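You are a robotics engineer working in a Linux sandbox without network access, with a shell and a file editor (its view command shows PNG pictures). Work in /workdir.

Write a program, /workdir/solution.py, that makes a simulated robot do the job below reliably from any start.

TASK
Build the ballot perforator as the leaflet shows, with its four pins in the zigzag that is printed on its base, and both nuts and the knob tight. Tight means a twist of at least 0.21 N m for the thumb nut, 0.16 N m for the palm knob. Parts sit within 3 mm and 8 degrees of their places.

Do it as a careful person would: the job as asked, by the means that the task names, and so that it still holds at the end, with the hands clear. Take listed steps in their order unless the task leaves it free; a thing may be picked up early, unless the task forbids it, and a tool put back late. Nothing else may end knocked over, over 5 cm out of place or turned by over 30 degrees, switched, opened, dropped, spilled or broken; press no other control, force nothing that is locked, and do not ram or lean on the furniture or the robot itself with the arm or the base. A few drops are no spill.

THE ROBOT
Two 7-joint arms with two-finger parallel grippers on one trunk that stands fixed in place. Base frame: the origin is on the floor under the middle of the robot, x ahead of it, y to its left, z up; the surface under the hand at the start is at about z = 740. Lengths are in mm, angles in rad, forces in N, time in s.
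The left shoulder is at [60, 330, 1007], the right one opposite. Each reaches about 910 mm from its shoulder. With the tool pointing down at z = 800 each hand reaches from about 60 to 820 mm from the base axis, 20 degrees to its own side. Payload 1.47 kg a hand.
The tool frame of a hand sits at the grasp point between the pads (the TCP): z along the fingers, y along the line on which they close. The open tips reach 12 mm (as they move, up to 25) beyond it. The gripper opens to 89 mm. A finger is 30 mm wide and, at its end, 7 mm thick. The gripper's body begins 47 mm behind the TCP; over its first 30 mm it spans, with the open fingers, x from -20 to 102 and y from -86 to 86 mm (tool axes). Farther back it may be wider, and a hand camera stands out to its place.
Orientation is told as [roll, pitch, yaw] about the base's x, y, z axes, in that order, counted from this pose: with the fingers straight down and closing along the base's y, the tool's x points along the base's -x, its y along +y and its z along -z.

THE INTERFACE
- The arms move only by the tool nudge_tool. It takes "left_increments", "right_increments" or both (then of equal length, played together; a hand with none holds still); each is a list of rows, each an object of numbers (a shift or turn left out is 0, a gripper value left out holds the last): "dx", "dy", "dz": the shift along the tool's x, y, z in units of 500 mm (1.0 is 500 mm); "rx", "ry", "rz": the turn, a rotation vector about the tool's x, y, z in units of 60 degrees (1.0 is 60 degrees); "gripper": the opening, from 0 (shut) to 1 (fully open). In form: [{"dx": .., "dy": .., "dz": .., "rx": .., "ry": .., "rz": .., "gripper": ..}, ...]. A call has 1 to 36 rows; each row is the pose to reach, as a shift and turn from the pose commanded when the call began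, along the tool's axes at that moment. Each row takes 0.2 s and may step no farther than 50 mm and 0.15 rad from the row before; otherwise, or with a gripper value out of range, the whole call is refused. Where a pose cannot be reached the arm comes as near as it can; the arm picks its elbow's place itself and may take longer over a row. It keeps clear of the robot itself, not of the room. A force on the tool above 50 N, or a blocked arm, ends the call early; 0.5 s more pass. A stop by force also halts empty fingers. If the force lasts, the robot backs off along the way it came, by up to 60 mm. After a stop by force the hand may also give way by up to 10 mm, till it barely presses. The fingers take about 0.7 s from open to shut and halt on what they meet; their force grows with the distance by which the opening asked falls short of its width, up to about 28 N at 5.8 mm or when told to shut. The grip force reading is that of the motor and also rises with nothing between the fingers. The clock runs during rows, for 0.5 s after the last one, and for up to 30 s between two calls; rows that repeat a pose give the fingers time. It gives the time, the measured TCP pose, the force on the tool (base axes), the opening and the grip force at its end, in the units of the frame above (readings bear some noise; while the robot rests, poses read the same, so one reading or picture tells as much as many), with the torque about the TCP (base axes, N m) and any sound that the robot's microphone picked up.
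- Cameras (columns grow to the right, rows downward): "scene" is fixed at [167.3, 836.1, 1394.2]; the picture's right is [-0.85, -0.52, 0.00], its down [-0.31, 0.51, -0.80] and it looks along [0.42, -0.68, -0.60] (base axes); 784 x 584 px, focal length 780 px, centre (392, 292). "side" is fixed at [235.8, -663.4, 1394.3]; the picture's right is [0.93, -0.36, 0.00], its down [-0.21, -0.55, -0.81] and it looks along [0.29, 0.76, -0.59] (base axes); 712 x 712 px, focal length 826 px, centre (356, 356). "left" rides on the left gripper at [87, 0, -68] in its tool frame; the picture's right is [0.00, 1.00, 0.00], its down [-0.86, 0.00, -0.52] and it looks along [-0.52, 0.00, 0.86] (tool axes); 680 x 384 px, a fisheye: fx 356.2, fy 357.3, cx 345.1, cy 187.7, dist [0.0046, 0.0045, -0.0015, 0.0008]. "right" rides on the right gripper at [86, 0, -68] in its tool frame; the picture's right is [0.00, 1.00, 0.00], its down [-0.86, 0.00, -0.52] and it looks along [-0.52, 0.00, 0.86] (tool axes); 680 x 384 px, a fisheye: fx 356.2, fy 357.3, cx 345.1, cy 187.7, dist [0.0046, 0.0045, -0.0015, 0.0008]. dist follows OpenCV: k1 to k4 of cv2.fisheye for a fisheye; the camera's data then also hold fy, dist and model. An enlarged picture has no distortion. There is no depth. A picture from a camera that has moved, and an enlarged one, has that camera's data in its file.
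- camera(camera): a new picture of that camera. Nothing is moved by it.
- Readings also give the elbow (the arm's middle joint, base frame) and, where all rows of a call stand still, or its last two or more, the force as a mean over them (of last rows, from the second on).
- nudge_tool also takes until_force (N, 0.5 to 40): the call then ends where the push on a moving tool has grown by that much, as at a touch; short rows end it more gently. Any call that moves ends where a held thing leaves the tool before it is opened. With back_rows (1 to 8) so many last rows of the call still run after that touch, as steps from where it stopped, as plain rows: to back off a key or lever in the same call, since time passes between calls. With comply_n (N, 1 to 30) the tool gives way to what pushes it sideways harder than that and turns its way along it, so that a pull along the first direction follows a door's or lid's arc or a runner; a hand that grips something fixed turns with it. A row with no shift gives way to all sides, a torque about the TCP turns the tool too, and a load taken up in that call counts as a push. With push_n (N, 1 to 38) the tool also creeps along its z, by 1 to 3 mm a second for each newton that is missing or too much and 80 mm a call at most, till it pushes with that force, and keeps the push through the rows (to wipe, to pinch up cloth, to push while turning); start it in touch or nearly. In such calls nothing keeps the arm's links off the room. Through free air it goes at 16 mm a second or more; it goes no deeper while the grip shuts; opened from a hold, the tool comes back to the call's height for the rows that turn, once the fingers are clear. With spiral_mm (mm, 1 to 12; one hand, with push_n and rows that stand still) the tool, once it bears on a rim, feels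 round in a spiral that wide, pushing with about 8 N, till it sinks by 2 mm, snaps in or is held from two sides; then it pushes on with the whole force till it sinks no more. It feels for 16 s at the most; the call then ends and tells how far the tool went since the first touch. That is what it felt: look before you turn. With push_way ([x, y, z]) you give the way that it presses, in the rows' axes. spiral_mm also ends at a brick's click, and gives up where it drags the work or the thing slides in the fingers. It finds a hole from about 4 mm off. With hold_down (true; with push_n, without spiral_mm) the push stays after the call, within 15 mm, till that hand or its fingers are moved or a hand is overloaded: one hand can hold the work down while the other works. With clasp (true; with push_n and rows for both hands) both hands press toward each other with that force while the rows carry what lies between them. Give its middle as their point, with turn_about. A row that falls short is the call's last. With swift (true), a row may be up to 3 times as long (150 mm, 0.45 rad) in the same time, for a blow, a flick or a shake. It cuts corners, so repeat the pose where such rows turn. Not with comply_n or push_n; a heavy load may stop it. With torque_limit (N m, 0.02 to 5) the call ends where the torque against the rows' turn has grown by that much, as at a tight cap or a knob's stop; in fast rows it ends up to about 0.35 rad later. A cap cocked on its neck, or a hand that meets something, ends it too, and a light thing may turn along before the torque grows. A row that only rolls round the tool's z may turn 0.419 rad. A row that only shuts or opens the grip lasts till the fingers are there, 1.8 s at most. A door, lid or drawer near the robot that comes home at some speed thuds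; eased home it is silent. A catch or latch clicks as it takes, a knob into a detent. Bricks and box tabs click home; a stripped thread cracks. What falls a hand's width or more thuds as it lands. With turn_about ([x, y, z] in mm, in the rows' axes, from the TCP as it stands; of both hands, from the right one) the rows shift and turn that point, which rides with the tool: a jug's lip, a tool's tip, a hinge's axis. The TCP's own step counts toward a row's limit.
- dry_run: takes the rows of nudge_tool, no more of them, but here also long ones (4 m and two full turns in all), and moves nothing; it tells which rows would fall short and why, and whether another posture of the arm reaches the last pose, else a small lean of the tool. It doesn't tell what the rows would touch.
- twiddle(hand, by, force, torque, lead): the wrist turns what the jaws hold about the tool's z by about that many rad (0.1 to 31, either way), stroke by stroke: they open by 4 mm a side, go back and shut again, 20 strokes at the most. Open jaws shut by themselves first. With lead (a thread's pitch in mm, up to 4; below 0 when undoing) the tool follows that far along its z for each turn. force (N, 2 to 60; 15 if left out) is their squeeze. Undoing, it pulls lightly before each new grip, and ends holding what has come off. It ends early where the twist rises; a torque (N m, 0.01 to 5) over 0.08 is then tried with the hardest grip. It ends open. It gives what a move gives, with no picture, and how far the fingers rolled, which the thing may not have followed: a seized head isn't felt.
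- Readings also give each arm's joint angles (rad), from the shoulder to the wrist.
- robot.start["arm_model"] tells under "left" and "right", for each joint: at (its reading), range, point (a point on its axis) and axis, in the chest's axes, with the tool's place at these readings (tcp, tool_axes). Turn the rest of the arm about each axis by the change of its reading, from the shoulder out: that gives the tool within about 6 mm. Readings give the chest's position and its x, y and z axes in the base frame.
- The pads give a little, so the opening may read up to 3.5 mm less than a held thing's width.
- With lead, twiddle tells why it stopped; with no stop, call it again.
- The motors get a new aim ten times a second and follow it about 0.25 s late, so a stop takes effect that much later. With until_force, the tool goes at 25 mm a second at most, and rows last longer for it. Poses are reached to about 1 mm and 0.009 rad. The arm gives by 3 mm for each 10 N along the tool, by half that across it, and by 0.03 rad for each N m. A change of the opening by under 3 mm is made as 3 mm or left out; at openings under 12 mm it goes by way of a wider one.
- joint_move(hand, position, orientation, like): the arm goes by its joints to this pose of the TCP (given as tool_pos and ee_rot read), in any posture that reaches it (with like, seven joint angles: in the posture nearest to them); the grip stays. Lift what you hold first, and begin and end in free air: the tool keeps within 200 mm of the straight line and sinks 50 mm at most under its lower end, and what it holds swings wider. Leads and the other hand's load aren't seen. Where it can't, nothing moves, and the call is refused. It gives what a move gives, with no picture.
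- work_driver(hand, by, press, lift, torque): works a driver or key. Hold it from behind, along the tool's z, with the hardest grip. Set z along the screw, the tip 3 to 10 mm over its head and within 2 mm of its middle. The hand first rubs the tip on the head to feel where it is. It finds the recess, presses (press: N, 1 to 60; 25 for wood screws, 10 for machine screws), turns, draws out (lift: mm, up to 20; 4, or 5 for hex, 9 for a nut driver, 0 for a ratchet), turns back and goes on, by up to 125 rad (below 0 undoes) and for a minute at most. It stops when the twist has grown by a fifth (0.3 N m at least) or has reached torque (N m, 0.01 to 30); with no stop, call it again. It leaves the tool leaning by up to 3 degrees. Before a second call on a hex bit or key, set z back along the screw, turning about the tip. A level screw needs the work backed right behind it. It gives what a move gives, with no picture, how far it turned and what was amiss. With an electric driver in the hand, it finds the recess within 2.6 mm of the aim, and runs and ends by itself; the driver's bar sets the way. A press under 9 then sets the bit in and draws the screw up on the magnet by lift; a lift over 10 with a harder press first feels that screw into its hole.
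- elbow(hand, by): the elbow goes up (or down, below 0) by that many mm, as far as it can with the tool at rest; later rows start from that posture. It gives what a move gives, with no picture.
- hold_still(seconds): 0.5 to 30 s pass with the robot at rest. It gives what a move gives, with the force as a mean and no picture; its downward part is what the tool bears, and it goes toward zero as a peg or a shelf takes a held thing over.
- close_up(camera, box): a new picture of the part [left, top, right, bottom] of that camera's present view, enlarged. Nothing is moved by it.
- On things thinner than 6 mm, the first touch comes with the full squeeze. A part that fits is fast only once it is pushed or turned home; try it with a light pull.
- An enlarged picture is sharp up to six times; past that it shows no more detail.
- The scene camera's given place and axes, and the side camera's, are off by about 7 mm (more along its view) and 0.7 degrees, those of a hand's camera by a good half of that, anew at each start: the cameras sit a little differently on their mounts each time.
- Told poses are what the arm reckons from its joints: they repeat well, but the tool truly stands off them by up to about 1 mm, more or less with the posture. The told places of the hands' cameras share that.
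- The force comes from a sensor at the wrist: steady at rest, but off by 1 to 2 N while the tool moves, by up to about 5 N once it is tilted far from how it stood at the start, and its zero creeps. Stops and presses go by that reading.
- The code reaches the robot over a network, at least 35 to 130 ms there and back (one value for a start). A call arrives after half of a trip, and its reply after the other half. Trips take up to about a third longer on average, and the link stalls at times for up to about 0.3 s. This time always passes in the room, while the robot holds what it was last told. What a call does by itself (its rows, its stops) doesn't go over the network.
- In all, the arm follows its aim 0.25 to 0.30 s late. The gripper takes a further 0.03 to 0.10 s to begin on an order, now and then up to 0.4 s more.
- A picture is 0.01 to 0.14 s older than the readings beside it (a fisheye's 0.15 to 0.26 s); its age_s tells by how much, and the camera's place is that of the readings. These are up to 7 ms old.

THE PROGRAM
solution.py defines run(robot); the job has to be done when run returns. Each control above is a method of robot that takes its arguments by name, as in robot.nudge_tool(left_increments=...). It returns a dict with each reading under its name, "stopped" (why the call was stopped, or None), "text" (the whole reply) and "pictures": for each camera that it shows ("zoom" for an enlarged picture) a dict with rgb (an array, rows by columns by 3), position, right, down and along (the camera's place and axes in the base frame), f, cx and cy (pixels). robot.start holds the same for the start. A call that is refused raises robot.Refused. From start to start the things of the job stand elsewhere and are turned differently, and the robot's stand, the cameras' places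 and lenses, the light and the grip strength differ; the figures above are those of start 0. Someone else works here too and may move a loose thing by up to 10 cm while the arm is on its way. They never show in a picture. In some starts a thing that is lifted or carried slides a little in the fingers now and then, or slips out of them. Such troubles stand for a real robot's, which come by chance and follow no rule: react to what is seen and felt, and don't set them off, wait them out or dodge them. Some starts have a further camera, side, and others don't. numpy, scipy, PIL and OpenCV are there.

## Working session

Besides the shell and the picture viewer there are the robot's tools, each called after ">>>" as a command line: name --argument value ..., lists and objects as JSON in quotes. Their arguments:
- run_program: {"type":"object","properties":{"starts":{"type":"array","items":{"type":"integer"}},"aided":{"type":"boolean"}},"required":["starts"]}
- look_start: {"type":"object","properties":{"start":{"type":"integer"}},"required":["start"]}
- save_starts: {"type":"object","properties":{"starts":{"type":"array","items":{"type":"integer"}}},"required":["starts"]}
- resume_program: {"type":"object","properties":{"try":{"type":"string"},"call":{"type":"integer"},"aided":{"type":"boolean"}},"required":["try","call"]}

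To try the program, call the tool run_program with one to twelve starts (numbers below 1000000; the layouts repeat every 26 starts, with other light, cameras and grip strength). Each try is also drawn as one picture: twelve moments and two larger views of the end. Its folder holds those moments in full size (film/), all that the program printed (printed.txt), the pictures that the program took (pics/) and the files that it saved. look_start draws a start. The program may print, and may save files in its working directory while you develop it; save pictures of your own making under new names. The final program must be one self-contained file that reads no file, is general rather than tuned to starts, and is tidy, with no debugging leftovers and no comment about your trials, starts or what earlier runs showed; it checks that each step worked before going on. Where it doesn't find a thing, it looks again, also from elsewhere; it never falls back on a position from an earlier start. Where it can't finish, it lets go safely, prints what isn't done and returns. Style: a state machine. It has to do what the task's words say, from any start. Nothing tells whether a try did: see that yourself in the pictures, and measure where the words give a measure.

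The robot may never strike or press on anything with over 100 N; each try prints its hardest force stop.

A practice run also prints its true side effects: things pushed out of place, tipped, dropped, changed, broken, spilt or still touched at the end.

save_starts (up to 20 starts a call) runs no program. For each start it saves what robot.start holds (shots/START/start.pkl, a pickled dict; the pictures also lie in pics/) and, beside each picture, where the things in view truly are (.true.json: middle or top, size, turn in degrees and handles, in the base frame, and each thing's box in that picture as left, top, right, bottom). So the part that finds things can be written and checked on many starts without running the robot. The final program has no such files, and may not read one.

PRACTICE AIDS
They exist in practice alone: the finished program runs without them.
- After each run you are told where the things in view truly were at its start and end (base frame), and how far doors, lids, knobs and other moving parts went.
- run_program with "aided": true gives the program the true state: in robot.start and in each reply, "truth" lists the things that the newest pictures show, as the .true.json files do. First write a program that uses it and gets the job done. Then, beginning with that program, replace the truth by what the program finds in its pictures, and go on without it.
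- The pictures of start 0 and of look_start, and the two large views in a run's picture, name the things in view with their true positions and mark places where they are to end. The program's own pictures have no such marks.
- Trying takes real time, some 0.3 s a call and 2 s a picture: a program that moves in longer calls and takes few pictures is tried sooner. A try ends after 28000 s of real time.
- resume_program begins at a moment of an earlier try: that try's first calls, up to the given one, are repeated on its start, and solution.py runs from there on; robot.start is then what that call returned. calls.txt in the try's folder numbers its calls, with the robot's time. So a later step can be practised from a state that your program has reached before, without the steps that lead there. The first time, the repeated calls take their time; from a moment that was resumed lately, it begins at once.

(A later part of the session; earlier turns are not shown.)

```bash
cd /workdir && cat src/30_shapes.py src/35_parts.py src/45_finding.py
```

```text
# ---------------------------------------------------------------------------------------------- solids

CREASE = 0.6  # how much an edge inside the outline counts


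def line(a, b, step, weight):
    """Samples of a straight edge, as rows of point, direction and weight."""
    n = max(1, round(norm(b - a) / step))
    along = (np.arange(n)[:, None] + 0.5) / n
    return np.c_[a + along * (b - a), np.tile(unit(b - a), (n, 1)), np.full(n, weight)]


def circle(centre, radius, step, weight=1.0):
    angles = np.linspace(0, 2 * np.pi, max(10, round(2 * np.pi * radius / step)), endpoint=False)
    out = np.c_[np.cos(angles), np.sin(angles), 0 * angles]
    return np.c_[centre + radius * out, np.cross(Z, out), np.full(len(out), weight)]


def slab(start, way, low, high):
    way = np.where(np.abs(way) < 1e-9, 1e-9, way)
    a, b = (low - start) / way, (high - start) / way
    return np.minimum(a, b), np.maximum(a, b)


class Box:
    """A block between two corners, with rounded edges if it has a fillet."""

    def __init__(self, low, high, fillet=0.0, frame=np.eye(4)):
        low, high = np.minimum(low, high), np.maximum(low, high)
        self.frame, self.half, self.fillet = frame @ pose((low + high) / 2), (high - low) / 2, fillet
        self.hull = carry(self.frame, grid(*[(-1, 1)] * 3) * self.half)

    def entry(self, start, way, grow):
        """How far along rays the solid, grown by some mm, begins (infinite where they miss it)."""
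        near, far = slab(carry(inv(self.frame), start), way @ self.frame[:3, :3], -self.half - grow, self.half + grow)
        near, far = near.max(-1), far.min(-1)
        return np.where((near < far) & (far > 0), near, np.inf)

    def edges(self, eye, step):
        eye, half, rows = carry(inv(self.frame), eye), self.half - self.fillet, []
        for k, (s, t) in itertools.product(range(3), grid((-1, 1), (-1, 1))):
            along, first, second = np.roll(np.eye(3), -k, 0) * [[1], [s], [t]]
            middle = (first + second) * half
            faces = int((eye - middle) @ first > self.fillet) + int((eye - middle) @ second > self.fillet)
            if faces == 1 or (faces == 2 and not self.fillet):
                out = unit(np.cross(along, eye - middle))
                middle = middle + self.fillet * out * np.sign(out @ (first + second))
                rows.append(line(middle - along * half, middle + along * half, step, 1.0 if faces == 1 else CREASE))
        rows = np.concatenate(rows + [np.zeros((0, 7))])
        return np.c_[carry(self.frame, rows[:, :3]), rows[:, 3:6] @ self.frame[:3, :3].T, rows[:, 6]]

    def skin(self, step):
        """Points that cover the surface."""
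        points = grid(*[np.linspace(-1, 1, int(2 * h / step) + 2) for h in self.half])
        return carry(self.frame, points[np.abs(points).max(1) == 1] * self.half)


class Lathe:
    """A turned solid along z; its profile lists (radius, height) from the bottom up."""

    def __init__(self, profile, at=(0, 0), smooth=False):
        self.profile, self.at, self.smooth = np.array(profile, float), np.array([*at, 0.0]), smooth
        self.hull = self.skin(4.0)

    def entry(self, start, way, grow):
        start, first = start - self.at, np.inf
        a = np.sum(way[..., :2] ** 2, -1) + 1e-12
        b, c = np.sum(start[..., :2] * way[..., :2], -1), np.sum(start[..., :2] ** 2, -1)
        for (r0, z0), (r1, z1) in itertools.pairwise(self.profile):
            if z1 > z0:
                root = np.sqrt(np.maximum(b * b - a * (c - ((min if grow < 0 else max)(r0, r1) + grow) ** 2), 0))
                near, far = slab(start[..., 2], way[..., 2], z0 - grow, z1 + grow)
                near, far = np.maximum(near, (-b - root) / a), np.minimum(far, (-b + root) / a)
                first = np.minimum(first, np.where((near < far) & (far > 0), near, np.inf))
        return first

    def edges(self, eye, step):
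        eye, rows = eye - self.at, []
        normals = np.vstack([(0, -1), unit(np.diff(self.profile, axis=0)[:, ::-1] * (1, -1)), (0, 1)])
        for (r, z), below, above in zip(self.profile, normals, normals[1:]):
            ring = circle(Z * z, r, step)
            sight = np.c_[ring[:, :2] @ eye[:2] / r - r, np.full(len(ring), eye[2] - z)]
            faces = (sight @ below > 0).astype(int) + (sight @ above > 0)
            convex = below[0] * above[1] > below[1] * above[0]
            ring[:, 6] = np.choose(faces, (0.0, float(convex), 0.0 if self.smooth else CREASE))
            rows.append(ring[ring[:, 6] > 0])
        for ((r0, z0), (r1, z1)), (out, up) in zip(itertools.pairwise(self.profile), normals[1:]):
            cosine = (r0 - up * (eye[2] - z0) / out) / (norm(eye[:2]) + 1e-9) if out > 0 else 2
            for side in (1, -1) if abs(cosine) < 1 else ():
                spoke = turn(Z, heading(eye) + side * np.arccos(cosine)) @ X
                rows.append(line(r0 * spoke + z0 * Z, r1 * spoke + z1 * Z, step, 1.0))
        return np.concatenate(rows) + np.r_[self.at, 0, 0, 0, 0]

    def skin(self, step):
        rings = [np.linspace(a, b, int(norm(b - a) / step) + 2) for a, b in itertools.pairwise(self.profile)]
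        return np.concatenate([circle(self.at + Z * z, r, step)[:, :3] for r, z in np.unique(np.vstack(rings), axis=0)])


class Marks:
    """Circles (x, y, radius) and a rectangle on a face that looks up or down: holes and print."""

    def __init__(self, height, circles, rectangle=None, facing=1):
        self.height, self.circles, self.rectangle, self.facing = height, circles, rectangle, facing

    def edges(self, eye, step):
        rows = [np.zeros((0, 7))]
        if (eye[2] - self.height) * self.facing > 0.15 * norm(eye):
            rows += [circle(np.array([x, y, self.height]), r, 0.6 * step) for x, y, r in self.circles]
            if self.rectangle:
                corners = grid(*self.rectangle, [self.height])[[0, 1, 3, 2, 0]]
                rows += [line(a, b, step, 1.0) for a, b in itertools.pairwise(corners)]
        return np.concatenate(rows)


# ---------------------------------------------------------------------------------------------- the kit

@dataclass(eq=False)
class Kind:
    """A sort of thing: its shape, its colour and how it is handled."""
    name: str
    colour: str
    solids: list
    marks: list = field(default_factory=list)
    tilt: float = 0.0  # of its z axis, as it usually lies on the table
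    width: float = 0.0  # between the pads
    waist: float = 0.0  # the height at which it is gripped
    depths: tuple = ()  # how far below its waist the fingers may reach, the best first
    drops: tuple = (0,)  # how far above its seat it may be let go, since its hole or post guides it from there

    def __post_init__(self):
        self.hull = np.concatenate([solid.hull for solid in self.solids])
        self.skin = np.concatenate([solid.skin(8.0) for solid in self.solids])
        self.middle = (self.hull.min(0) + self.hull.max(0)) / 2
        self.size = norm(np.ptp(self.hull, axis=0))
        self.round = isinstance(self.solids[0], Lathe)

    def lying(self, where):
        """A pose turned like a given one, with the middle over the origin and the lowest point at its height."""
        rotation = where[:3, :3]
        return pose([*-(rotation @ self.middle)[:2], -np.min(self.hull @ rotation[2])], rotation)

    def entry(self, where, start, way, grow):
        start, way = carry(inv(where), start), way @ where[:3, :3]
        return np.min([solid.entry(start, way, grow) for solid in self.solids], 0)


TABLE = 740.0
POST_X, POST_TOP, BASE_TOP = 62.0, 105.0, 20.0
PIN_HOLES = grid((-33, -11, 11, 33), (-14, 14))
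LABEL_DOTS = grid((-3.85, 15.0, 33.85, 52.7), (-41.85, -32.15))
POST_BORES = [(x, 0, 4.5) for x in (-POST_X, POST_X)]
PIN_TIP = np.array([0, 0, -40.0])


def drilled_plate(name, colour, thickness):
    holes = POST_BORES + [(x, y, 2.8) for x, y in PIN_HOLES]
    return Kind(name, colour, [Box((-75, -26, 0), (75, 26, thickness))], [Marks(thickness, holes)],
                width=52, waist=thickness / 2, depths=tuple(thickness / 2 - np.array([1.2, 2.2, 3.2, 4.2])))


BASE = Kind("base", "green",
            [Box((-94.8, -49.7, 0), (94.8, 49.7, BASE_TOP), fillet=4)]
            + [Lathe([(4, BASE_TOP), (4, POST_TOP - 2.7), (3, POST_TOP - 0.3)], (x, 0)) for x in (-POST_X, POST_X)],
            [Marks(BASE_TOP, [(x, y, 3.7) for x, y in LABEL_DOTS], ((-65.1, 65.1), (-47.65, -26.35)))])
DIE = drilled_plate("die plate", "grey", 8)
GUIDE = drilled_plate("guide plate", "blue", 10)
CARRIER = drilled_plate("pin plate", "yellow", 8)
PRESS = Kind("press plate", "black", [Box((-75, -26, 0), (75, 26, 9.5)), Lathe([(3, 9.5), (3, 19), (2.2, 21)])],
             [Marks(9.5, POST_BORES)], width=52, waist=GUIDE.waist, depths=GUIDE.depths)
SLEEVE = Kind("buffer sleeve", "red", [Lathe([(9.94, 0), (9.94, 18.5), (8.9, 20)])], [Marks(20, [(0, 0, 4.5)])],
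              width=20, waist=11, depths=(7, 4, 1), drops=(0, 12, 24))
PIN = Kind("marking pin", "steel", [Lathe([(1.1, -40), (2.5, -37.8), (2.5, -6), (6, -6), (6, 5.8)])],
           tilt=rad(83.5), width=12, depths=(6, 5, 4), drops=(0, 3.5, 8, 13, 18))
NUT = Kind("thumb nut", "yellow", [Lathe([(8, 0), (8, 4.6), (14.7, 4.6), (14.7, 12.8), (13.7, 14)])],
           [Marks(14, [(0, 0, 4.2)])], width=29.5, waist=8.7, depths=(6.5, 4.5, 3.5))
KNOB = Kind("palm knob", "black", [Lathe([(9, 0), (9, 14), (18.85, 17.3), (18.85, 26.7), (14, 29.8), (3, 32)], smooth=True)],
            width=38, waist=22, depths=(12, 9, 6))
REST = Kind("plate rest", "wood",
            [Box((56, -75, 0), (68, 75, 12)), Box((-56, -75, 0), (-68, 75, 12)), Box((-56, -12, 0), (56, 12, 4))])
BLOCK = Kind("pin block", "wood", [Box((-90, -22, 0), (90, 22, 30))],
             [Marks(30, [(x, 0, 3.2) for x in (-66, -22, 22, 66)])])
LEAFLET = Kind("leaflet", "paper", [Box((-210, 0, 0), (210, 2, 300), frame=spin(X, rad(-28)))])
PLATES = (DIE, GUIDE, CARRIER, PRESS)
TIGHT = {NUT: 0.21, KNOB: 0.16}  # N m


def tip_reach(opening):
    """How far the finger tips stand beyond the TCP: they advance on their links as they close."""
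    return np.sqrt(54.7 ** 2 - (opening / 2 - 9.35) ** 2) - 30.04


@functools.cache
def gripper(opening):
    """The hand at an opening, in the tool frame; its first four solids are the fingers."""
    tip, y, sides = tip_reach(opening), opening / 2, (1, -1)
    solids = [Box((-15.5, s * y, tip - 40), (15.5, s * (y + 6.5), tip)) for s in sides]
    solids += [Box((-8, s * (y + 6), tip - 42), (8, s * (y + 13), tip - 8)) for s in sides]
    for s in sides:
        link = pose((0, s * (y + 10), tip - 46), turn(X, s * rad(45)))
        solids += [Box((-15, s * min(y + 2, 30), -50), (15, s * (y + 16), tip - 39)),
                   Box((-9, -7, -22), (9, 7, 0), frame=link),
                   Box((-6, s * (y + 22), -90), (6, s * min(y + 52, 87), tip - 57))]
    solids += [Box((-25, -51, -90), (25, 51, -47)), Box((-36, -51, -160), (36, 51, -90)),
               Box((-56, -17, -121), (-30, 17, -80)), Box((-45, -55, -235), (45, 55, -160)),
               Box((-13, -13, -28), (13, 13, -2), frame=pose((86, 0, -68), turn(Y, rad(-31)))),
               Box((-70, -6, -28), (0, 6, -16), frame=pose((86, 0, -68), turn(Y, rad(-33))))]
    return Kind("gripper", "black", solids)


@dataclass(eq=False)
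class Thing:
    kind: Kind
    pose: np.ndarray

    @property
    def middle(self):
        return carry(self.pose, self.kind.middle)


# ---------------------------------------------------------------------------------------------- finding things

# Redness and blueness against the table's, and how much they scatter.
HUES = {"table": (0, -0.01, 0.05), "grey": (-0.04, 0.15, 0.065), "green": (-0.26, 0, 0.065), "wood": (0.19, -0.15, 0.05),
        "yellow": (0.17, -0.8, 0.12), "blue": (-0.68, 0.66, 0.12), "red": (0.95, 0.05, 0.12)}


def smooth_colours(view):
    return log_colours(cv2.resize(cv2.GaussianBlur(view.rgb.astype(np.float32), (0, 0), 1.0), None, fx=0.5, fy=0.5), 4.0)


def table_hue(views):
    """The commonest colour of pictures that show mostly the table."""
    hues = np.concatenate([smooth_colours(view)[::3, ::3, 1:].reshape(-1, 2) for view in views])
    hue = np.median(hues, 0)
    for radius in (0.1, 0.06, 0.04, 0.04):
        hue = np.median(hues[norm(hues - hue) < radius], 0)
    return hue


def colour_masks(view):
    """For each colour of the kit the pixels that show it, at half the picture's size."""
    colours = smooth_colours(view)
    light, hue = colours[..., 0], colours[..., 1:] - view.camera.table_hue
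    nearest = np.argmin([norm(hue - (a, b)) / scatter for a, b, scatter in HUES.values()], 0)
    masks = {name: (nearest == k).astype(np.float32) for k, name in enumerate(HUES)}
    table = masks["table"] * (light > np.median(light) - 1.0)
    ambient = (sum(share * cv2.blur(light * table, (n, n)) for n, share in ((61, 1), (201, 0.05)))
               / sum(share * cv2.blur(table, (n, n)) + 1e-6 for n, share in ((61, 1), (201, 0.05))))
    dark = np.clip((ambient - light - 0.45) / 0.4, 0, 1)
    plain = masks["table"] + masks["grey"]
    masks.update(paper=1 - masks["table"] - masks["wood"], steel=plain * np.clip((hue[..., 1] - 0.03) / 0.05, 0, 1),
                 black=np.maximum(masks["grey"] * dark, plain * (light < ambient - 1.3)), grey=masks["grey"] * (1 - dark),
                 lit=np.clip(np.exp(2 * (ambient - np.median(ambient))), 0.15, 1))
    return {name: mask.astype(np.float32) for name, mask in masks.items()}


def unhidden(view, things):
    """The pixels, at half size, that show neither the fingers nor any of these things."""
    mask = np.ones_like(colour_masks(view)["lit"])
    for thing in [view.fingers, *things]:
        for solid in thing.kind.solids:
            points = carry(thing.pose, solid.skin(25.0))
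            points = points[carry(inv(view.pose), points)[:, 2] > 15]
            if len(points) > 2:
                outline = cv2.convexHull(np.rint(view.project(points) / 2).astype(np.int32))
                cv2.fillConvexPoly(mask, outline, 0)
                cv2.polylines(mask, [outline], True, 0, 8 if thing.kind.size > 100 else 5)
    return mask


CELL = 2.0
AREA = np.array([[236.0, -420.0], [1020.0, 710.0]])  # the table's top


def evidence(views, colour, height, known):
    """A map of the table at a height: 1 where the pictures show a colour, -1 where they do not, 0 where unseen."""
    shape = tuple(int(n) for n in np.ptp(AREA, axis=0)[::-1] / CELL)
    plane = np.array([[0, CELL, AREA[0, 0]], [CELL, 0, AREA[0, 1]], [0, 0, height], [0, 0, 1]])
    total = np.zeros((*shape[::-1], 2), np.float32)
    for view in views:
        masks = colour_masks(view)
        weight = unhidden(view, known) * masks["lit"]
        lens = np.array([[view.f / 2, 0, view.centre[0] / 2], [0, view.f / 2, view.centre[1] / 2], [0, 0, 1]])
        warp = lens @ inv(view.pose)[:3] @ plane
        ahead = warp[2, 0] * np.arange(shape[0]) + warp[2, 1] * np.arange(shape[1])[:, None] + warp[2, 2]
        seen = cv2.warpPerspective(np.dstack([(2 * masks[colour] - 1) * weight, weight]), warp, shape,
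                                   flags=cv2.INTER_LINEAR | cv2.WARP_INVERSE_MAP)
        total += seen * ((ahead > 20) & (ahead < 600))[..., None]
    return total[..., 0] / (total[..., 1] + 0.05)


def top_heights(thing, places, grow=0.0):
    """How high a thing reaches over places (x, y); minus infinity beside it."""
    above = np.concatenate([places, np.full_like(places[..., :1], 2000.0)], -1)
    return 2000.0 - thing.kind.entry(thing.pose, above, np.broadcast_to(-Z, above.shape), grow)


@functools.cache
def stencils(kind):
    """For each heading of a thing that lies as usual: its pose over the origin, its height and its footprint."""
    steps = np.arange(-int(kind.size / 2 / CELL) - 5, int(kind.size / 2 / CELL) + 6) * CELL
    places = grid(steps, steps).reshape(len(steps), -1, 2)
    out = []
    for angle in [0] if kind.round and not kind.tilt else np.arange(0, 360, 5 if kind.size > 100 else 10):
        where = kind.lying(spin(Z, rad(angle)) @ spin(Y, kind.tilt))
        heights = top_heights(Thing(kind, where), places)
        inside = (heights > 0) & (heights < (BASE_TOP + 4 if kind.name == BASE.name else 45))
        ring = ndimage.binary_dilation(inside, iterations=4) & ~ndimage.binary_dilation(heights > 0)
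        out.append((where, 4 * round(np.median(heights[inside]) / 4),
                    (inside / inside.sum() - ring / ring.sum()).astype(np.float32) / 2))
    return out


def likely_places(kind, views, known, count, level=TABLE):
    """The poses on a level at which a kind's footprint best covers its colour, with a score up to 1."""
    maps = {height: evidence(views, kind.colour, level + height, known) for height in {s[1] for s in stencils(kind)}}
    scores = np.array([cv2.filter2D(maps[height], -1, stencil, borderType=cv2.BORDER_CONSTANT)
                       for _, height, stencil in stencils(kind)])
    best, apart = scores.max(0), int(0.3 * kind.size / CELL)
    for _ in range(count):
        i, j = np.unravel_index(best.argmax(), best.shape)
        if best[i, j] < 0.25:
            return
        yield pose([*(AREA[0] + CELL * np.array([i, j])), level]) @ stencils(kind)[scores[:, i, j].argmax()][0], best[i, j]
        best[max(i - apart, 0):i + apart + 1, max(j - apart, 0):j + apart + 1] = 0


def best_views(thing, views, others, count):
    """The pictures that show most of a thing's edges."""
    shown = [view.holds(view.project(visible_edges(thing, place(view.pose), [*others, view.fingers], thing.kind.size / 20)[0]))
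             .sum() for view in views]
    return [views[k] for k in np.argsort(shown)[::-1][:count] if shown[k] > 0.4 * max(shown)]


def measure(thing, views, others, slack):
    """Fits a thing that lies somewhere, given how many mm it may be off."""
    kind, yaw = thing.kind, 100 * slack / thing.kind.size
    if kind in PLATES:
        where, quality = fit(thing, views, others, 3 * slack, slack * np.array([1, 1, 1.2, 2.2, 1, 0.8]), thing.pose[:3, :3])
        sunk = TABLE - carry(where, kind.hull)[:, 2].min()
        return raised(where, max(sunk - 1, 0)), quality
    if kind.round and abs(thing.pose[2, 2]) > 0.99:
        yaw = 0
    return fit(thing, views, others, 3 * slack, (slack, slack, 0.3, 0, 0, yaw))


def best_fit(results):
    return max(results, key=lambda result: result[1])


def presence(thing, views, others):
    """How well the best of some pictures shows a thing where it is thought to be."""
    return max((measure(thing, [view], others, 1.5)[1] for view in best_views(thing, views, others, 3)), default=0)


def guesses(kind, where):
    """The poses that look alike from above."""
    if kind.name == BASE.name:
        return [where, where @ spin(Z, np.pi)]
    if kind in PLATES:
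        return [where] + [raised(where, 11) @ spin(X, rad(roll)) for roll in (-16, 0, 16)]
    return [where]


SURE = 0.45  # the least support of a thing that is really there


def find(kind, views, known, count):
    """Up to so many things of a kind that the pictures show, besides the things known."""
    found = []
    for where, score in likely_places(kind, views, known, 2 * count + 2) if count else ():
        if sum(merit > 0.7 * score for merit, _ in found) >= count:
            break
        chosen = best_views(Thing(kind, where), views, known, 3)
        if chosen:
            slack = 2.5 if kind.round else 5
            where, _ = best_fit(measure(Thing(kind, guess), chosen, known, slack) for guess in guesses(kind, where))
            quality = presence(Thing(kind, where), chosen, known)
            if quality > SURE:
                found.append((score * quality, Thing(kind, where)))
    return [thing for _, thing in sorted(found, key=lambda pair: -pair[0])[:count]]


def attitudes(kind, where):
    """The ways in which a part may have come to lie, given a pose that matches its footprint."""
    if kind in PLATES:
        angles = grid([0], (0, -10, 10, -22, 22, -38, 38), (0, -15, 15, -32, 32, -55, 55, 90) + (180,) * (kind is PRESS))
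    elif kind is PIN:
        angles = grid((0, -12, 12, 180, 168, 192), (55, 70, 84, 100, 120), [0])
    else:
        angles = np.vstack([grid(np.arange(0, 360, 30 / max(np.sin(rad(tilt)), 0.01)), [tilt], [0]) for tilt in range(0, 181, 30)])
    turns = spin(Z, heading(where[:3, 1]) - np.pi / 2) @ pose(rotation=Rotation.from_euler("ZYX", rad(angles)).as_matrix())
    return [pose(place(where) - place(kind.lying(where))) @ kind.lying(each) for each in turns]


def orient(thing, views, others):
    """The pose of a part that may lie in any way, from close pictures of several sides, and its support."""
    kind = thing.kind
    spread = np.array([1, 1, 1.2, 2.2, 1.2, 1] if kind in PLATES else [1, 1, 1, 2.5, 2.5, 0])

    def refit(where, slack):
        return fit(Thing(kind, where), views, others, 2.5 * slack, slack * spread, where[:3, :3])

    def judged(where):
        return where, np.mean([fit(Thing(kind, where), [view], others, 3, (1, 1, 1, 0.3, 0.3, 0.3))[1] for view in views])

    spots = [(where, score - 0.004 * lift) for lift in (0, 6, 12, 20, 30)
             for where, score in likely_places(kind, views, others, 2, TABLE + lift)
             if norm(Thing(kind, where).middle - thing.middle) < 45]
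    start, _ = best_fit([(thing.pose, 0), *spots])
    results = sorted((refit(where, 4 + kind.size / 80) for where in attitudes(kind, start)), key=lambda result: -result[1])
    return best_fit(judged(refit(where, 2)[0]) for where, _ in results[:6])


def read_zigzag(base, views):
    """The holes whose dots are red on the base's label, or None if that is not clear in each column."""
    dots, redness = carry(base.pose, np.c_[LABEL_DOTS, np.full(8, BASE_TOP)]), []
    for view in views:
        pixels = view.project(dots)
        if view.holds(pixels).all():
            redness.append(sample(view.colours, pixels[None])[0, :, 1])
    lead = np.diff(np.median(redness, 0).reshape(4, 2))[:, 0] if redness else np.zeros(4)
    return PIN_HOLES[2 * np.arange(4) + (lead > 0)] if np.all(np.abs(lead) > 0.25) else None
```

```bash
cd /workdir && for s in 20 21 22; do echo == $s; grep -E "TIGHT|twists" runs/021_start$s/log.txt | cut -c1-260; done; cat dev/dbg.py; cat dev/lg.sh dev/ev.sh
```

```text
== 20
#796 TIGHT 0.12 0.11 0.15 0.15 0.13 0.15 0.15 0.15 0.14 0.17 0.18 0.20 0.18 0.19 0.19 0.23 0.24 0.23 0.25 0.28 0.30 0.30 0.27 0.25 0.22 0.29 0.20 0.17 0.16 0.08 -0.02 0.10 0.23 0.32 height -2.3
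#842 twists 0.12 0.15 0.13 0.13 0.20 0.16 0.16 0.18 0.17 0.17 0.17 0.17 0.20 0.17 0.16 0.20 0.21 0.19 0.22 0.22 0.22 0.19 0.22 0.26 0.23 0.25 0.22 0.19 0.16 0.13 0.10 0.05 -0.00 0.19 0.25 0.27 0.35
#875 TIGHT 0.24 0.25 0.27 0.27 0.26 0.22 0.22 0.19 0.18 0.13 0.08 -0.01 0.16 0.24 0.34 0.27 0.23 0.23 0.20 0.12 0.11 0.05 0.07 0.21 0.30 0.27 height -0.9
#923 twists 0.27 0.24 0.17 0.11 0.10 0.02 -0.04 0.10 0.21 0.28 0.20 0.17 0.15 0.09 0.04 -0.09 0.10 0.25 0.25 0.16 0.16 0.11 0.08 0.05 -0.06 0.08 0.28 0.23 0.19 0.14 0.06 0.03 0.06 -0.10 0.15 0.31 0.16
#967 twists 0.16 0.12 0.04 -0.03 -0.01 -0.04 0.18 0.27 0.18 0.18 0.10 0.07 0.02 -0.08 0.09 0.23 0.27 0.16 0.14 0.11 0.04 -0.01 -0.10 0.09 0.28 0.20 0.14 0.15 0.05 0.04 -0.02 -0.11 0.11 0.31 0.17 0.15 0.13
#1011 twists 0.04 -0.00 0.04 0.24 0.28 0.22 0.15 0.11 0.04 0.02 -0.03 0.02 0.26 0.31 0.24 0.19 0.09 0.04 0.02 -0.09 0.08 0.21 0.24 0.21 0.17 0.08 0.04 -0.05 -0.11 0.10 0.26 0.27 0.21 0.17 0.12 0.01 0.03
#1037 TIGHT 0.38 0.26 0.25 0.18 0.10 0.09 -0.01 0.11 0.27 0.34 0.27 0.24 0.17 0.08 0.08 0.00 0.14 0.34 0.31 height -2.2
#1138 TIGHT 0.19 0.21 0.27 0.29 0.31 0.48 height 1.6
== 21
#710 TIGHT 0.15 0.12 0.11 0.13 0.14 0.14 0.16 0.16 0.15 0.17 0.19 0.17 0.16 0.18 0.19 0.21 0.22 0.22 0.22 0.24 0.30 0.29 0.27 0.27 0.44 0.32 height -2.8
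#760 twists 0.13 0.15 0.17 0.15 0.15 0.15 0.16 0.16 0.16 0.11 0.09 0.07 0.02 -0.01 0.11 0.16 0.19 0.22 0.21 0.23 0.32 0.21 0.20 0.18 0.16 0.11 0.06 0.11 0.25 0.31 0.31 0.25 0.23 0.22 0.17 0.12 0.07
#780 TIGHT 0.39 0.35 0.27 0.25 0.21 0.19 0.16 0.10 0.02 0.24 0.31 0.33 0.29 height -0.8
#811 TIGHT 0.34 0.29 0.30 0.25 0.19 0.14 0.08 0.02 0.22 0.41 0.32 0.26 0.24 0.14 0.12 0.07 0.09 0.27 height -1.7
#974 TIGHT 0.18 0.22 0.27 0.30 0.28 0.59 height -0.4
== 22
#737 twists 0.13 0.15 0.16 0.17 0.16 0.18 0.15 0.16 0.19 0.20 0.21 0.17 0.23 0.27 0.26 0.25 0.25 0.21 0.19 0.15 0.14 0.08 0.04 0.10 0.22 0.29 0.24 0.22 0.18 0.14 0.13 0.08 0.03 0.12 0.24 0.23 0.24
#781 twists 0.19 0.16 0.15 0.11 0.07 0.07 0.20 0.32 0.23 0.21 0.17 0.17 0.13 0.08 0.03 0.17 0.34 0.24 0.21 0.18 0.17 0.13 0.12 0.06 0.08 0.26 0.23 0.19 0.15 0.18 0.11 0.08 0.05 -0.03 0.16 0.29 0.20
#825 twists 0.19 0.15 0.14 0.09 0.02 -0.01 0.20 0.23 0.20 0.16 0.12 0.10 0.08 0.01 -0.04 0.13 0.25 0.21 0.17 0.14 0.10 0.08 0.05 -0.00 0.13 0.23 0.22 0.20 0.20 0.17 0.12 0.10 -0.02 0.14 0.29 0.26 0.22
#869 twists 0.17 0.16 0.11 0.09 0.03 0.22 0.31 0.26 0.24 0.16 0.16 0.12 0.08 0.00 0.18 0.29 0.24 0.21 0.17 0.13 0.11 0.04 -0.01 0.13 0.23 0.25 0.21 0.18 0.16 0.11 0.05 -0.02 0.10 0.24 0.26 0.23 0.22
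#913 twists 0.26 0.23 0.22 0.17 0.15 0.12 0.07 0.02 0.21 0.26 0.22 0.19 0.19 0.15 0.06 0.08 0.02 0.20 0.25 0.24 0.21 0.13 0.14 0.11 0.07 0.01 0.20 0.22 0.22 0.20 0.19 0.15 0.10 0.07 0.00 0.20 0.22
#955 TIGHT 0.25 0.21 0.16 0.13 0.11 0.03 0.13 0.29 0.29 0.21 0.22 0.20 0.13 0.09 0.07 0.14 0.27 0.29 0.19 0.22 0.17 0.14 0.09 0.03 0.09 0.23 0.31 0.25 0.22 0.18 0.14 0.10 0.04 0.14 0.30 height -0.6
#1003 twists 0.18 0.23 0.24 0.27 0.23 0.19 0.18 0.18 0.13 0.12 0.06 0.01 0.17 0.24 0.24 0.21 0.19 0.18 0.15 0.11 0.07 -0.03 0.21 0.25 0.19 0.19 0.18 0.17 0.13 0.10 0.04 0.00 0.20 0.31 0.24 0.19 0.20
#1047 twists 0.15 0.08 0.07 -0.00 0.18 0.24 0.25 0.18 0.15 0.15 0.12 0.09 -0.02 -0.02 0.20 0.25 0.20 0.20 0.16 0.13 0.11 0.07 0.02 0.18 0.25 0.22 0.18 0.14 0.12 0.08 0.09 0.01 0.09 0.20 0.23 0.18 0.14
#1091 twists 0.07 0.04 0.05 0.08 0.20 0.24 0.20 0.18 0.15 0.07 0.08 0.03 -0.04 0.19 0.28 0.15 0.17 0.19 0.16 0.11 0.08 0.00 0.21 0.28 0.22 0.20 0.19 0.15 0.12 0.04 0.01 0.17 0.27 0.22 0.21 0.20 0.16
#1135 twists 0.27 0.22 0.21 0.17 0.11 0.08 0.07 0.14 0.26 0.23 0.25 0.21 0.20 0.16 0.08 0.08 0.05 0.24 0.29 0.25 0.21 0.18 0.15 0.11 0.07 0.03 0.23 0.27 0.25 0.20 0.08 0.14 0.08 0.03 0.01 0.25 0.25
#1177 TIGHT 0.19 0.18 0.17 0.13 0.07 -0.00 0.13 0.27 0.29 0.23 0.20 0.16 0.12 0.10 -0.00 0.16 0.31 0.29 0.23 0.20 0.15 0.11 0.07 0.00 0.12 0.29 0.25 0.25 0.19 0.17 0.09 0.08 0.01 0.17 0.30 height -0.3
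#1225 twists 0.32 0.26 0.20 0.17 0.14 0.10 0.07 0.01 0.24 0.27 0.24 0.19 0.16 0.13 0.09 0.05 0.05 0.26 0.21 0.23 0.17 0.16 0.07 0.08 -0.01 0.14 0.24 0.22 0.22 0.20 0.15 0.10 0.05 0.00 0.17 0.21 0.24
#1269 twists 0.22 0.19 0.11 0.08 0.05 0.01 0.24 0.27 0.24 0.20 0.17 0.13 0.08 0.03 0.14 0.30 0.29 0.20 0.20 0.15 0.07 0.08 0.00 0.11 0.09 0.26 0.23 0.18 0.10 0.12 0.06 0.02 0.23 0.23 0.27 0.22 0.14
#1312 TIGHT 0.30 0.25 0.22 0.18 0.14 0.11 0.05 0.03 0.30 0.30 0.24 0.17 0.17 0.11 0.08 0.02 0.15 0.29 0.25 0.23 0.20 0.15 0.12 0.00 -0.03 0.20 0.30 0.23 0.22 0.19 0.15 0.10 0.06 -0.03 0.20 0.28 height -1.4
#1399 TIGHT 0.19 0.24 0.27 0.29 0.29 0.45 height 1.5


# ======================= development wrapper (not part of the final program)
import builtins, pickle, traceback, sys, io, base64, zlib
np.set_printoptions(precision=2, suppress=True, linewidth=200)
_out = open('log.txt', 'w'); _n = [0]; _fits = []; _views = {}; _first = []; _snaps = {}; _truth = []; _ev = []; _SNAP = []; _now = []
def print(*a):
    builtins.print('#%d' % _n[0], *a, *(_now if str(a[0]).startswith('seen') else []), file=_out, flush=True)
    if str(a[0]).startswith(('Setback', 'Not done')): _ev.append('%d %s' % (_n[0], a[0].replace('Setback: ', '').replace('the ', '')[:34]))
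_call = Link.call
def _logged(self, name, **k):
    h = k.get('hand') or k.get('camera') or ('left' if 'left_increments' in k else 'right')
    rows = k.get(h + '_increments'); o = {a: b for a, b in k.items() if a not in ('hand', 'camera', 'position', 'orientation', 'like', 'box', 'turn_about') and 'incr' not in a}
    assert _n[0] < 2600, 'too many calls'
    try: r = _call(self, name, **k)
    except Setback as e: print('   REFUSED', name, e, np.array(k.get('like', [])), 'from', self.readings.get(h + '_joint angles')); raise
    _n[0] += 1
    if name != 'close_up':
        extra = [l for l in r['text'].split('\n') if l and not l.startswith(('left', 'right', 'chest', 'time', 'hardest', 'stops so', 'truth'))]
        print('   ', h[0], name[:5], len(rows) if rows else '', o or '', 'p', *r[h + '_tool_pos'], 'F', *r[h + '_wrist_force'], *(['T', *r[h + '_torque'], 'j7', r[h + '_joint angles'][6]] if 'turn_about' in k else []), 'w', r[h + '_grip_width'], r[h + '_grasp_force'], *[l.replace('the force on the tool changed by as much as was asked; the commanded pose now lies on the row\'s line, as far along as the tool got', 'FORCE')[:250] for l in extra])
        if any('leant' in l or 'blocked' in l for l in extra): print('TOUCH joints', r[h + '_joint angles']); _ev.append('%d TOUCH' % _n[0])
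    else:
        T = r.get('truth') or []; _now.clear()
        for t in (T.get('things', []) if isinstance(T, dict) else T):
            if isinstance(t, dict) and 'centre' in t:
                if t['centre'][2] < 762 + 40 * ('base' in t['name']) and not any(u['name'] == t['name'] and norm(np.subtract(u['centre'], t['centre'])) < 4 for _, u in _truth) and _first: print('MOVED', t['name'], t['centre'], t.get('yaw'))
                if t['centre'][2] > 820 and t['name'] in ('thumb nut', 'palm knob', 'press plate') and sys._getframe(3).f_code.co_name == 'regrip': _now.append('%s %d/%d' % (t['name'][-4:], t['centre'][2], t.get('tilt', 0)))
                _truth.append((_n[0], {a: t.get(a) for a in ('name', 'centre', 'yaw')}))
    return r
Link.call = _logged
_look = Hand.look
def _look2(self, *a, **k):
    v = _look(self, *a, **k); v.n = _n[0]; v.close = bool(a)
    cv2.imwrite('my%04d.jpg' % v.n, v.rgb[:, :, ::-1], [cv2.IMWRITE_JPEG_QUALITY, 97, cv2.IMWRITE_JPEG_SAMPLING_FACTOR, cv2.IMWRITE_JPEG_SAMPLING_FACTOR_444])
    _views[v.n] = dict(f=v.f, cx=v.centre[0] + .5, cy=v.centre[1] + .5, tool=v.tool, hand=self.side, w=self.load.kind.width if self.load else self.opening, close=v.close, by=sys._getframe(1).f_code.co_name)
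    return v
Hand.look = _look2
_fit = fit; _best = {}
def fit(thing, views, others, reach, spread, axes=np.eye(3)):
    where, q = _fit(thing, views, others, reach, spread, axes); n = views[-1].n
    if views[0].close and sys._getframe(1).f_code.co_name not in ('calibrate', 'refit'):
        F = pose(thing.middle, axes); D = inv(F) @ where @ inv(thing.pose) @ F
        if q > _best.get(n, -1) + 0.03 and _views[n]['by'] != 'walk_round': print('  fit', thing.kind.name, 'q %.2f' % q, place(D), np.degrees(rotvec(D))); _best[n] = q
        _fits.append(dict(n=n, kind=thing.kind.name, start=thing.pose, pose=where, q=q, others=[(o.kind.name, o.pose) for o in others if o is not thing], args=(reach, spread, axes)))
    return where, q
class _P(pickle.Pickler):
    def persistent_id(self, o): return o.name if isinstance(o, Kind) else 'link' if isinstance(o, Link) else 'none' if isinstance(o, View) or (isinstance(o, np.ndarray) and o.size > 50000) else 'cls' + o.__name__ if isinstance(o, type) and o in (Hand, Kinematics, Camera, Thing, Seat, Reach) else None
class _U(pickle.Unpickler):
    def persistent_load(self, p): return self.link if p == 'link' else None if p == 'none' else globals()[p[3:]] if p.startswith('cls') else next(k for k in KIT if k.name == p)
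def _wrap(name):
    f = getattr(Job, name)
    def g(self):
        print(name)
        try: b = io.BytesIO(); _P(b).dump({k: v for k, v in self.__dict__.items() if k != 'survey'}); _snaps.setdefault(_n[0], (name, self.link.readings['time'], zlib.compress(b.getvalue())))
        except Exception as e: print('SNAP', e)
        if name == 'choose':
            if not _first: _first.extend((t.kind.name, t.pose) for t in self.things)
            if len(self.around()) != 18: print('MISSING', [k.name for k in KIT if self.missing(k)])
        r = f(self)
        if name == 'choose' and self.take and self.open_seats: print('PART', self.part.kind.name, self.part.middle.round(), self.take.hand.side, 'cost %.1f' % self.take.cost, 'pitch/roll', np.degrees(np.arcsin(self.take.tool[2, :2])).round())
        return r
    setattr(Job, name, g)
_names = [n for n in Job.__dict__ if callable(getattr(Job, n))]
for _name in _names[_names.index('survey'):]:
    if getattr(Job, _name).__code__.co_argcount == 1: _wrap(_name)
def run(robot):
    t0 = time.time(); state = None
    if _SNAP:
        r = robot.start if 'left_tool_pos' in robot.start else robot.hold_still(seconds=0.5)
        _n[0], (name, _, blob) = min((pickle.loads(base64.b64decode(s)) for s in _SNAP), key=lambda s: abs(s[1][1] - r['time'])); _n[0] += r is not robot.start
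        u = _U(io.BytesIO(zlib.decompress(blob))); u.link = Link(robot); u.link.readings = r
        job = Job.__new__(Job); job.__dict__.update(slack=[], idle=0.0, turned=0.0); job.__dict__.update(u.load())
        for h in job.hands: h.arm.clockwise = np.sign(h.arm.axes[6] @ h.arm.tool[:3, 2])
        pass; state = getattr(job, name)
    else: job = Job(robot)
    try:
        if state: job.survey = state
        job.run()
    except Exception: print(traceback.format_exc()); builtins.print(traceback.format_exc()[-200:])
    pickle.dump(dict(views=_views, fits=_fits, cams={h.side: (h.camera.told, h.camera.mount, h.camera.table_hue) for h in job.hands}, first=_first, snaps=_snaps, truth=_truth,
                     things=[(t.kind.name, t.pose) for t in job.around()]), open('dbg.pkl', 'wb'))
    builtins.print('filled', len(job.filled), 'real %.0f cpu %.0f' % (time.time() - t0, time.process_time()), 'events', len(_ev))
#!/bin/bash
# lg.sh RUN FROM TO : log lines of calls FROM..TO
awk -v a=$2 -v b=$3 '{n=substr($1,2)+0; if(n>=a&&n<=b)print}' runs/$1/log.txt | sed -E 's/hardest press of base, trunk or arm so far: ([0-9]+) N stops so far: ([0-9]+)//; s/ +/ /g; s/.until_force.: /uf/' | cut -c1-${4:-230}
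#!/bin/bash
# ev.sh RUNPREFIX : events of all starts of a run
for d in /workdir/runs/$1*; do echo "== $(basename $d) $(tail -1 $d/printed.txt)"; grep -E "Setback|MISSING|HUNT|SHOVE|MOVED|TOUCH|REFUSED|Traceback|Error|Not done|passed its limit|left the tool|SNAP|thud|crack" $d/log.txt | sed -E 's/ +/ /g; s/Setback: //; s/the //g; s/ F .*(passed its limit|left tool|thud).*/ \1/; s/\.0,/,/g; s/\.[0-9]+ / /g' | cut -c1-${3:-90} | head -${2:-12} | tr '\n' ';'; echo; done
```

```bash
cd /workdir && dev/lg.sh 021_start20 272 284 260; echo; dev/lg.sh 021_start21 167 176 260; cat src/20_arm.py
```

```text
#272 fit buffer sleeve q 0.85 [ 0.09 -0.02 -0. ] [ 0. -0. -0.]
#272 pick
#273 l nudge 3 p 397.9 -213.7 808.8 F 0.1 -0.3 0.5 w 31.4 0.0
#274 l nudge 8 {uf6} p 397.3 -213.5 773.1 F 0.3 -0.3 0.5 w 31.4 0.1
#275 l nudge 4 {uf4} p 397.5 -213.6 768.6 F 0.2 -0.1 0.6 w 31.4 0.0
#276 l nudge 1 p 397.6 -213.8 768.9 F 0.1 -0.3 0.7 w 20.0 27.9
#277 l nudge 3 p 397.4 -213.9 804.2 F 0.1 -0.3 0.2 w 20.0 0.4
#277 Setback: the buffer sleeve is not in the fingers.
#277 recover
#277 search
#278 l nudge 4 p 397.5 -213.3 922.7 F 0.3 -0.3 -0.2 w 20.0 28.3
#279 l joint p 574.9 175.4 997.8 F 0.1 -0.3 0.3 w 20.0 27.6
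#280 l joint p 420.2 518.6 988.8 F 0.3 -0.2 0.4 w 20.0 27.5
#281 l nudge 1 p 420.4 518.3 988.7 F 0.4 -0.2 0.5 w 88.8 0.0 heard: thud
#282 MOVED buffer sleeve [482.0, 513.0, 750.0] 84.0
#283 l joint p 590.7 517.8 988.8 F 0.2 -0.3 0.7 w 88.8 0.1

#167 l nudge 1 p 653.1 224.9 810.5 F 0.1 0.2 0.2 w 31.5 0.0
#168 l nudge 8 {uf6} p 652.7 224.9 774.2 F 0.1 0.2 0.3 w 31.5 0.0
#169 l nudge 4 {uf4} p 653.0 224.8 769.5 F 0.3 0.2 0.5 w 31.5 0.1
#170 l nudge 1 p 653.2 224.7 769.9 F 0.3 0.2 0.6 w 20.1 28.1
#171 l nudge 3 p 653.3 225.1 805.1 F 0.2 0.2 0.1 w 11.8 2.1
#171 Setback: the buffer sleeve is not in the fingers.
#171 recover
#171 search
#172 l nudge 4 p 653.1 224.8 805.9 F 0.2 0.1 0.1 w 0.0 22.7 stopped in row 1 (left hand): the held thing left the tool; the commanded pose is now the measured one
#172 Setback: the left arm was stopped on its way.
#172 recover
#172 search
#173 l nudge 4 p 653.0 224.9 925.7 F 0.1 0.3 0.0 w 0.0 22.5
#174 l joint p 704.2 520.1 1098.0 F 0.8 0.3 0.3 w 0.0 22.7
#175 l joint p 398.1 503.6 980.6 F 0.3 0.1 0.6 w 0.0 22.7
#176 l nudge 1 p 398.6 503.7 980.6 F 0.3 0.0 0.4 w 88.9 0.0
# ---------------------------------------------------------------------------------------------- kinematics

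def angle_about(axis, a, b):
    return np.arctan2(np.cross(a, b) @ axis, np.sum(a * b, -1) - (a @ axis) * (b @ axis))


def two_angles(first, second, a, b, branch):
    """Angles about two square axes, the second one applied first, that take vector a to vector b."""
    u, v = np.broadcast_arrays(b @ first, a @ second)
    rest = np.sum(b * b, -1) - u * u - v * v
    middle = (u[:, None] * first + v[:, None] * second
              + (branch * np.sqrt(np.maximum(rest, 0)))[:, None] * np.cross(first, second))
    return angle_about(first, middle, b), angle_about(second, a, middle), rest >= 0


class Kinematics:
    """One arm, from the robot's own description of its joints."""

    ROLLS = np.arange(-2.9, 2.91, 0.05)

    def __init__(self, model, chest):
        self.at, self.limits = np.array(model["at"]), np.array(model["range"])
        self.points = carry(chest, model["point"])
        self.axes = unit(np.array(model["axis"]) @ chest[:3, :3].T)
        self.tool = chest @ pose(model["tcp"], np.array(model["tool_axes"]).T)
        self.shoulder, self.wrist = self.points[1], self.points[5]
        upper, fore = self.shoulder - self.points[3], self.wrist - self.points[3]
        self.upper, self.fore = norm(upper), norm(fore)
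        self.straight = wrap(self.at[3] + angle_about(self.axes[3], fore, -upper))
        self.clockwise = np.sign(self.axes[6] @ self.tool[:3, 2])  # the sense of the last joint, looking along the tool
        self.shunned = []  # postures that the robot has refused

    def link(self, joint, angle):
        return spin(self.axes[joint], angle - self.at[joint], self.points[joint])

    def forward(self, q):
        """Tool poses of postures, with the places of elbow, wrist and the wrist's housing, which stands to one side."""
        frames = list(itertools.accumulate((self.link(j, q[..., j]) for j in range(7)), np.matmul))
        return (frames[6] @ self.tool, carry(frames[2], self.points[3]), carry(frames[3], self.wrist),
                carry(frames[4], self.wrist + 50 * self.axes[5]))

    def solutions(self, tools):
        """All postures (sampled over the last joint) that reach the tool poses, and whose pose each one is."""
        hand = (tools @ inv(self.tool))[:, None] @ inv(self.link(6, self.ROLLS))
        reach = norm(carry(hand, self.wrist) - self.shoulder)
        bend = (reach ** 2 - self.upper ** 2 - self.fore ** 2) / (2 * self.upper * self.fore)
        index, roll = np.nonzero((bend < np.cos(0.16)) & (bend > -0.9))
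        index, roll, branch = np.tile(index, 2), np.tile(roll, 2), np.repeat([1.0, -1.0], len(index))
        hand, q4 = hand[index, roll], self.straight + np.arccos(bend[index, roll])
        elbow = self.link(3, q4)
        d5, d6, ok = two_angles(self.axes[4], self.axes[5], carry(inv(hand), self.shoulder) - self.wrist,
                                carry(inv(elbow), self.shoulder) - self.wrist, branch)
        index, roll, hand, elbow, q4, d5, d6 = (a[ok] for a in (index, roll, hand, elbow, q4, d5, d6))
        outer = elbow[:, :3, :3] @ turn(self.axes[4], d5) @ turn(self.axes[5], d6)
        ball = hand[:, :3, :3] @ np.swapaxes(outer, 1, 2)
        postures = []
        for side in (1.0, -1.0):
            d1, d2, _ = two_angles(self.axes[0], self.axes[1], self.axes[2], ball @ self.axes[2], side)
            rest = np.swapaxes(turn(self.axes[0], d1) @ turn(self.axes[1], d2), 1, 2) @ ball
            d3 = angle_about(self.axes[2], self.axes[3], rest @ self.axes[3])
            postures.append(self.at + np.stack([d1, d2, d3, q4 - self.at[3], d5, d6, self.ROLLS[roll] - self.at[6]], 1))
        return wrap(np.concatenate(postures)), np.tile(index, 2)

    def strain(self, q):
        """How awkward postures are: infinite near a joint's limit, low with the elbow up and bent."""
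        margin = np.minimum(q - self.limits[:, 0], self.limits[:, 1] - q)
        cost = (0.6 * q[..., 2] ** 2 + 0.15 * q[..., 4] ** 2 + 6 * np.sum(np.maximum(0.5 - margin, 0) ** 2, -1)
                + 5 * np.maximum(self.straight + 0.6 - q[..., 3], 0) ** 2 + 4 * np.maximum(q[..., 5] - 2.1, 0) ** 2
                + 6 * np.maximum(q[..., 3] - 2.3, 0) ** 2 + 0.5 * np.exp(-(q[..., 5] / 0.25) ** 2)
                + sum(4 * np.exp(-norm(q - posture) ** 2) for posture in self.shunned))
        return np.where((margin.min(-1) > 0.12) & (np.abs(q[..., 2]) < 1.9) & (q[..., 5] < 2.6), cost, np.inf)

    def postures(self, tools, near=None, pull=0.0):
        """The best posture for each tool pose and its cost (infinite where there is none)."""
        q, index = self.solutions(tools)
        cost = self.strain(q)
        if near is not None:
            cost = cost + pull * np.sum((q - np.broadcast_to(near, (len(tools), 7))[index]) ** 2, 1)
        best, least = np.zeros((len(tools), 7)), np.full(len(tools), np.inf)
        order = np.argsort(-cost)
        best[index[order]], least[index[order]] = q[order], cost[order]
        return best, least
```

```bash
cd /workdir && for d in runs/0*; do f=$d/log.txt; [ -f $f ] && echo -n "$(basename $d | sed 's/_start/:/') $(grep -oE ' w [0-9.]+ [0-9.]+' $f | awk '$2>10 && $3>12 {print $3}' | sort -n | awk '{a[NR]=$1} END {if (NR) print a[int((NR+1)/2)]}'); "; done; echo; ls runs | wc -l; du -sh runs; df -h /workdir | tail -1; ls runs/021_start22 | grep -v my0 | grep -v my1
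```

```text
006:0 ; 006:1 ; 007:0 ; 007:1 ; 007:10 ; 007:11 ; 007:2 ; 007:3 ; 007:4 ; 007:5 ; 007:6 ; 007:7 ; 007:8 ; 007:9 ; 008:10 ; 008:11 ; 009:0 ; 009:11 ; 010:0 27.9; 011:0 27.5; 012:0 27.9; 012:11 27.9; 013:0 28.1; 014:0 27.8; 015:10 ; 015:11 27.9; 015:6 27.9; 016:6 ; 017:6 27.9; 018:6 ; 019:6 27.9; 020:6 ; 021:10 ; 021:12 ; 021:13 ; 021:14 ; 021:15 ; 021:16 ; 021:17 27.9; 021:18 ; 021:19 ; 021:20 27.9; 021:21 27.9; 021:22 20.9; 
47
2.9G	runs
/dev/vda        252G  4.4G   77G   6% /
calls.txt
dbg.pkl
film
film.png
log.txt
pics
printed.txt
solution.py
```

```bash
cd /workdir && dev/lg.sh 021_start22 694 722 200 | sed -E 's/nudge//' | cut -c1-170; dev/lg.sh 021_start22 402 412 170
```

```text
#694 l  1 p 577.9 196.9 854.9 F -0.4 0.0 0.3 w 38.4 0.0
#694 regrip
#696 l  29 p 577.6 197.7 853.5 F -0.4 0.0 0.2 T 0.03 -0.08 -0.01 j7 1.946 w 38.4 0.0
#697 fit thumb nut q 0.81 [-0.38 -0.23 1.39] [0.09 0.67 0. ]
#697 seen 0.81 [ 0.23 -0.29 0.03] late 828/0 nut 835/0 nut 835/0
#698 l  1 {uf6} p 577.7 197.8 854.8 F -0.4 -0.2 0.3 w 38.4 0.1
#699 l  1 p 577.4 197.7 854.8 F -1.6 0.0 0.5 w 28.8 20.7
#699 screw
#700 l  29 {'push_n': 3, 'torque_limit': 0.168} p 578.6 197.2 854.6 F -1.1 0.2 2.0 T 0.02 -0.04 -0.1 j7 0.724 w 28.8 20.9 stopped in row 10 (left hand): the torque grew b
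#700 twist -0.08 angle 4.2 height -1.7
#700 tighten
#701 l  3 p 578.6 197.2 854.5 F -0.1 -0.2 0.4 T 0.02 -0.05 0.11 j7 0.674 w 28.8 20.7
#702 l  3 p 578.6 197.2 854.5 F -0.3 -0.2 0.3 T 0.05 -0.08 0.13 j7 0.618 w 28.8 21.0
#703 l  3 p 578.6 197.1 854.5 F -0.3 -0.5 0.0 T 0.05 -0.07 0.14 j7 0.562 w 28.8 20.4
#704 l  3 p 578.7 197.1 854.5 F -0.2 -0.9 0.1 T 0.06 -0.07 0.15 j7 0.504 w 28.8 20.6
#705 l  3 p 578.7 197.0 854.5 F -0.6 -0.1 0.2 T 0.01 -0.12 0.14 j7 0.447 w 28.8 20.9
#706 l  3 p 578.7 197.0 854.5 F -0.1 0.0 0.4 T 0.0 -0.05 0.16 j7 0.387 w 28.8 20.6
#707 l  3 p 578.7 196.9 854.5 F -0.4 -0.6 0.3 T 0.07 -0.06 0.13 j7 0.33 w 28.8 20.5
#708 l  3 p 578.7 196.9 854.5 F -0.5 -0.6 0.1 T 0.05 -0.08 0.14 j7 0.274 w 28.8 20.5
#709 l  3 p 578.7 196.8 854.5 F -0.6 -0.1 0.4 T 0.03 -0.1 0.17 j7 0.218 w 28.8 21.2
#710 l  3 p 578.7 196.8 854.5 F -0.4 0.1 0.1 T 0.0 -0.05 0.18 j7 0.162 w 28.8 21.2
#711 l  3 p 578.7 196.7 854.4 F -0.3 -0.6 0.1 T 0.0 -0.03 0.19 j7 0.101 w 29.1 20.9
#712 l  3 p 578.7 196.7 854.4 F -0.9 -0.9 0.4 T 0.01 -0.05 0.15 j7 0.049 w 29.1 20.8
#713 l  3 p 578.6 196.5 854.2 F 1.6 -2.0 0.3 T 0.03 -0.09 0.21 j7 -0.01 w 29.1 21.0
#714 l  3 p 578.5 196.5 854.2 F -0.5 -2.9 0.1 T 0.0 -0.08 0.25 j7 -0.073 w 29.1 20.8
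#715 l  3 p 578.5 196.5 854.2 F -0.7 -3.9 0.1 T 0.07 -0.11 0.24 j7 -0.129 w 29.1 20.8
#716 l  3 p 578.6 196.3 854.2 F 1.5 -2.6 -0.1 T -0.11 -0.04 0.23 j7 -0.18 w 29.1 20.7
#717 l  3 p 578.4 196.4 854.2 F -0.9 -2.8 0.1 T 0.01 -0.12 0.23 j7 -0.243 w 29.4 20.8
#718 l  3 p 578.4 196.3 854.2 F -0.4 -3.2 0.3 T -0.06 -0.01 0.19 j7 -0.298 w 29.4 20.7
#719 l  3 p 578.5 196.3 854.1 F -0.9 -3.4 0.1 T -0.03 -0.08 0.17 j7 -0.358 w 30.1 20.5
#720 l  3 p 578.5 196.2 854.1 F -1.8 -2.1 0.4 T -0.02 -0.07 0.13 j7 -0.419 w 30.1 20.9
#721 l  3 p 578.1 196.4 854.0 F -1.1 -3.0 0.4 T 0.02 -0.08 0.12 j7 -0.476 w 30.1 20.5
#722 l  3 p 578.4 196.1 854.0 F -1.6 -3.1 0.2 T -0.01 -0.06 0.06 j7 -0.525 w 29.4 20.8
#402 l nudge 4 p 417.0 46.2 924.8 F -2.6 0.3 -0.7 w 12.4 21.0
#403 l joint p 602.2 147.2 943.1 F -0.6 -0.3 -0.1 w 12.4 20.7
#404 l nudge 2 p 601.8 147.3 882.6 F -0.7 -0.1 -0.5 w 12.4 21.3
#405 fit pin plate q 0.88 [ 0.38 0.59 -0.15] [ 0.02 -0.01 -0.2 ]
#406 l nudge 1 p 602.1 147.3 868.1 F -0.6 -0.1 0.0 w 12.4 20.7
#407 fit marking pin q 0.84 [-0.12 0. -0.3 ] [ 0.02 -0.7 0.02]
#407 insert
#408 l nudge 8 {uf6} p 603.1 147.9 853.9 F -0.5 0.1 2.6 w 12.4 21.2
#409 l nudge 7 p 603.6 147.5 853.0 F -1.3 -0.5 10.2 w 12.4 21.2
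#410 l nudge 4 p 603.7 147.3 852.9 F -1.0 0.5 8.9 w 12.4 20.8
#411 l nudge 4 p 603.8 147.2 852.9 F -0.8 0.3 8.8 w 12.4 20.8
#412 l nudge 4 p 603.8 147.1 852.8 F -0.5 0.4 8.8 w 12.4 21.3
```

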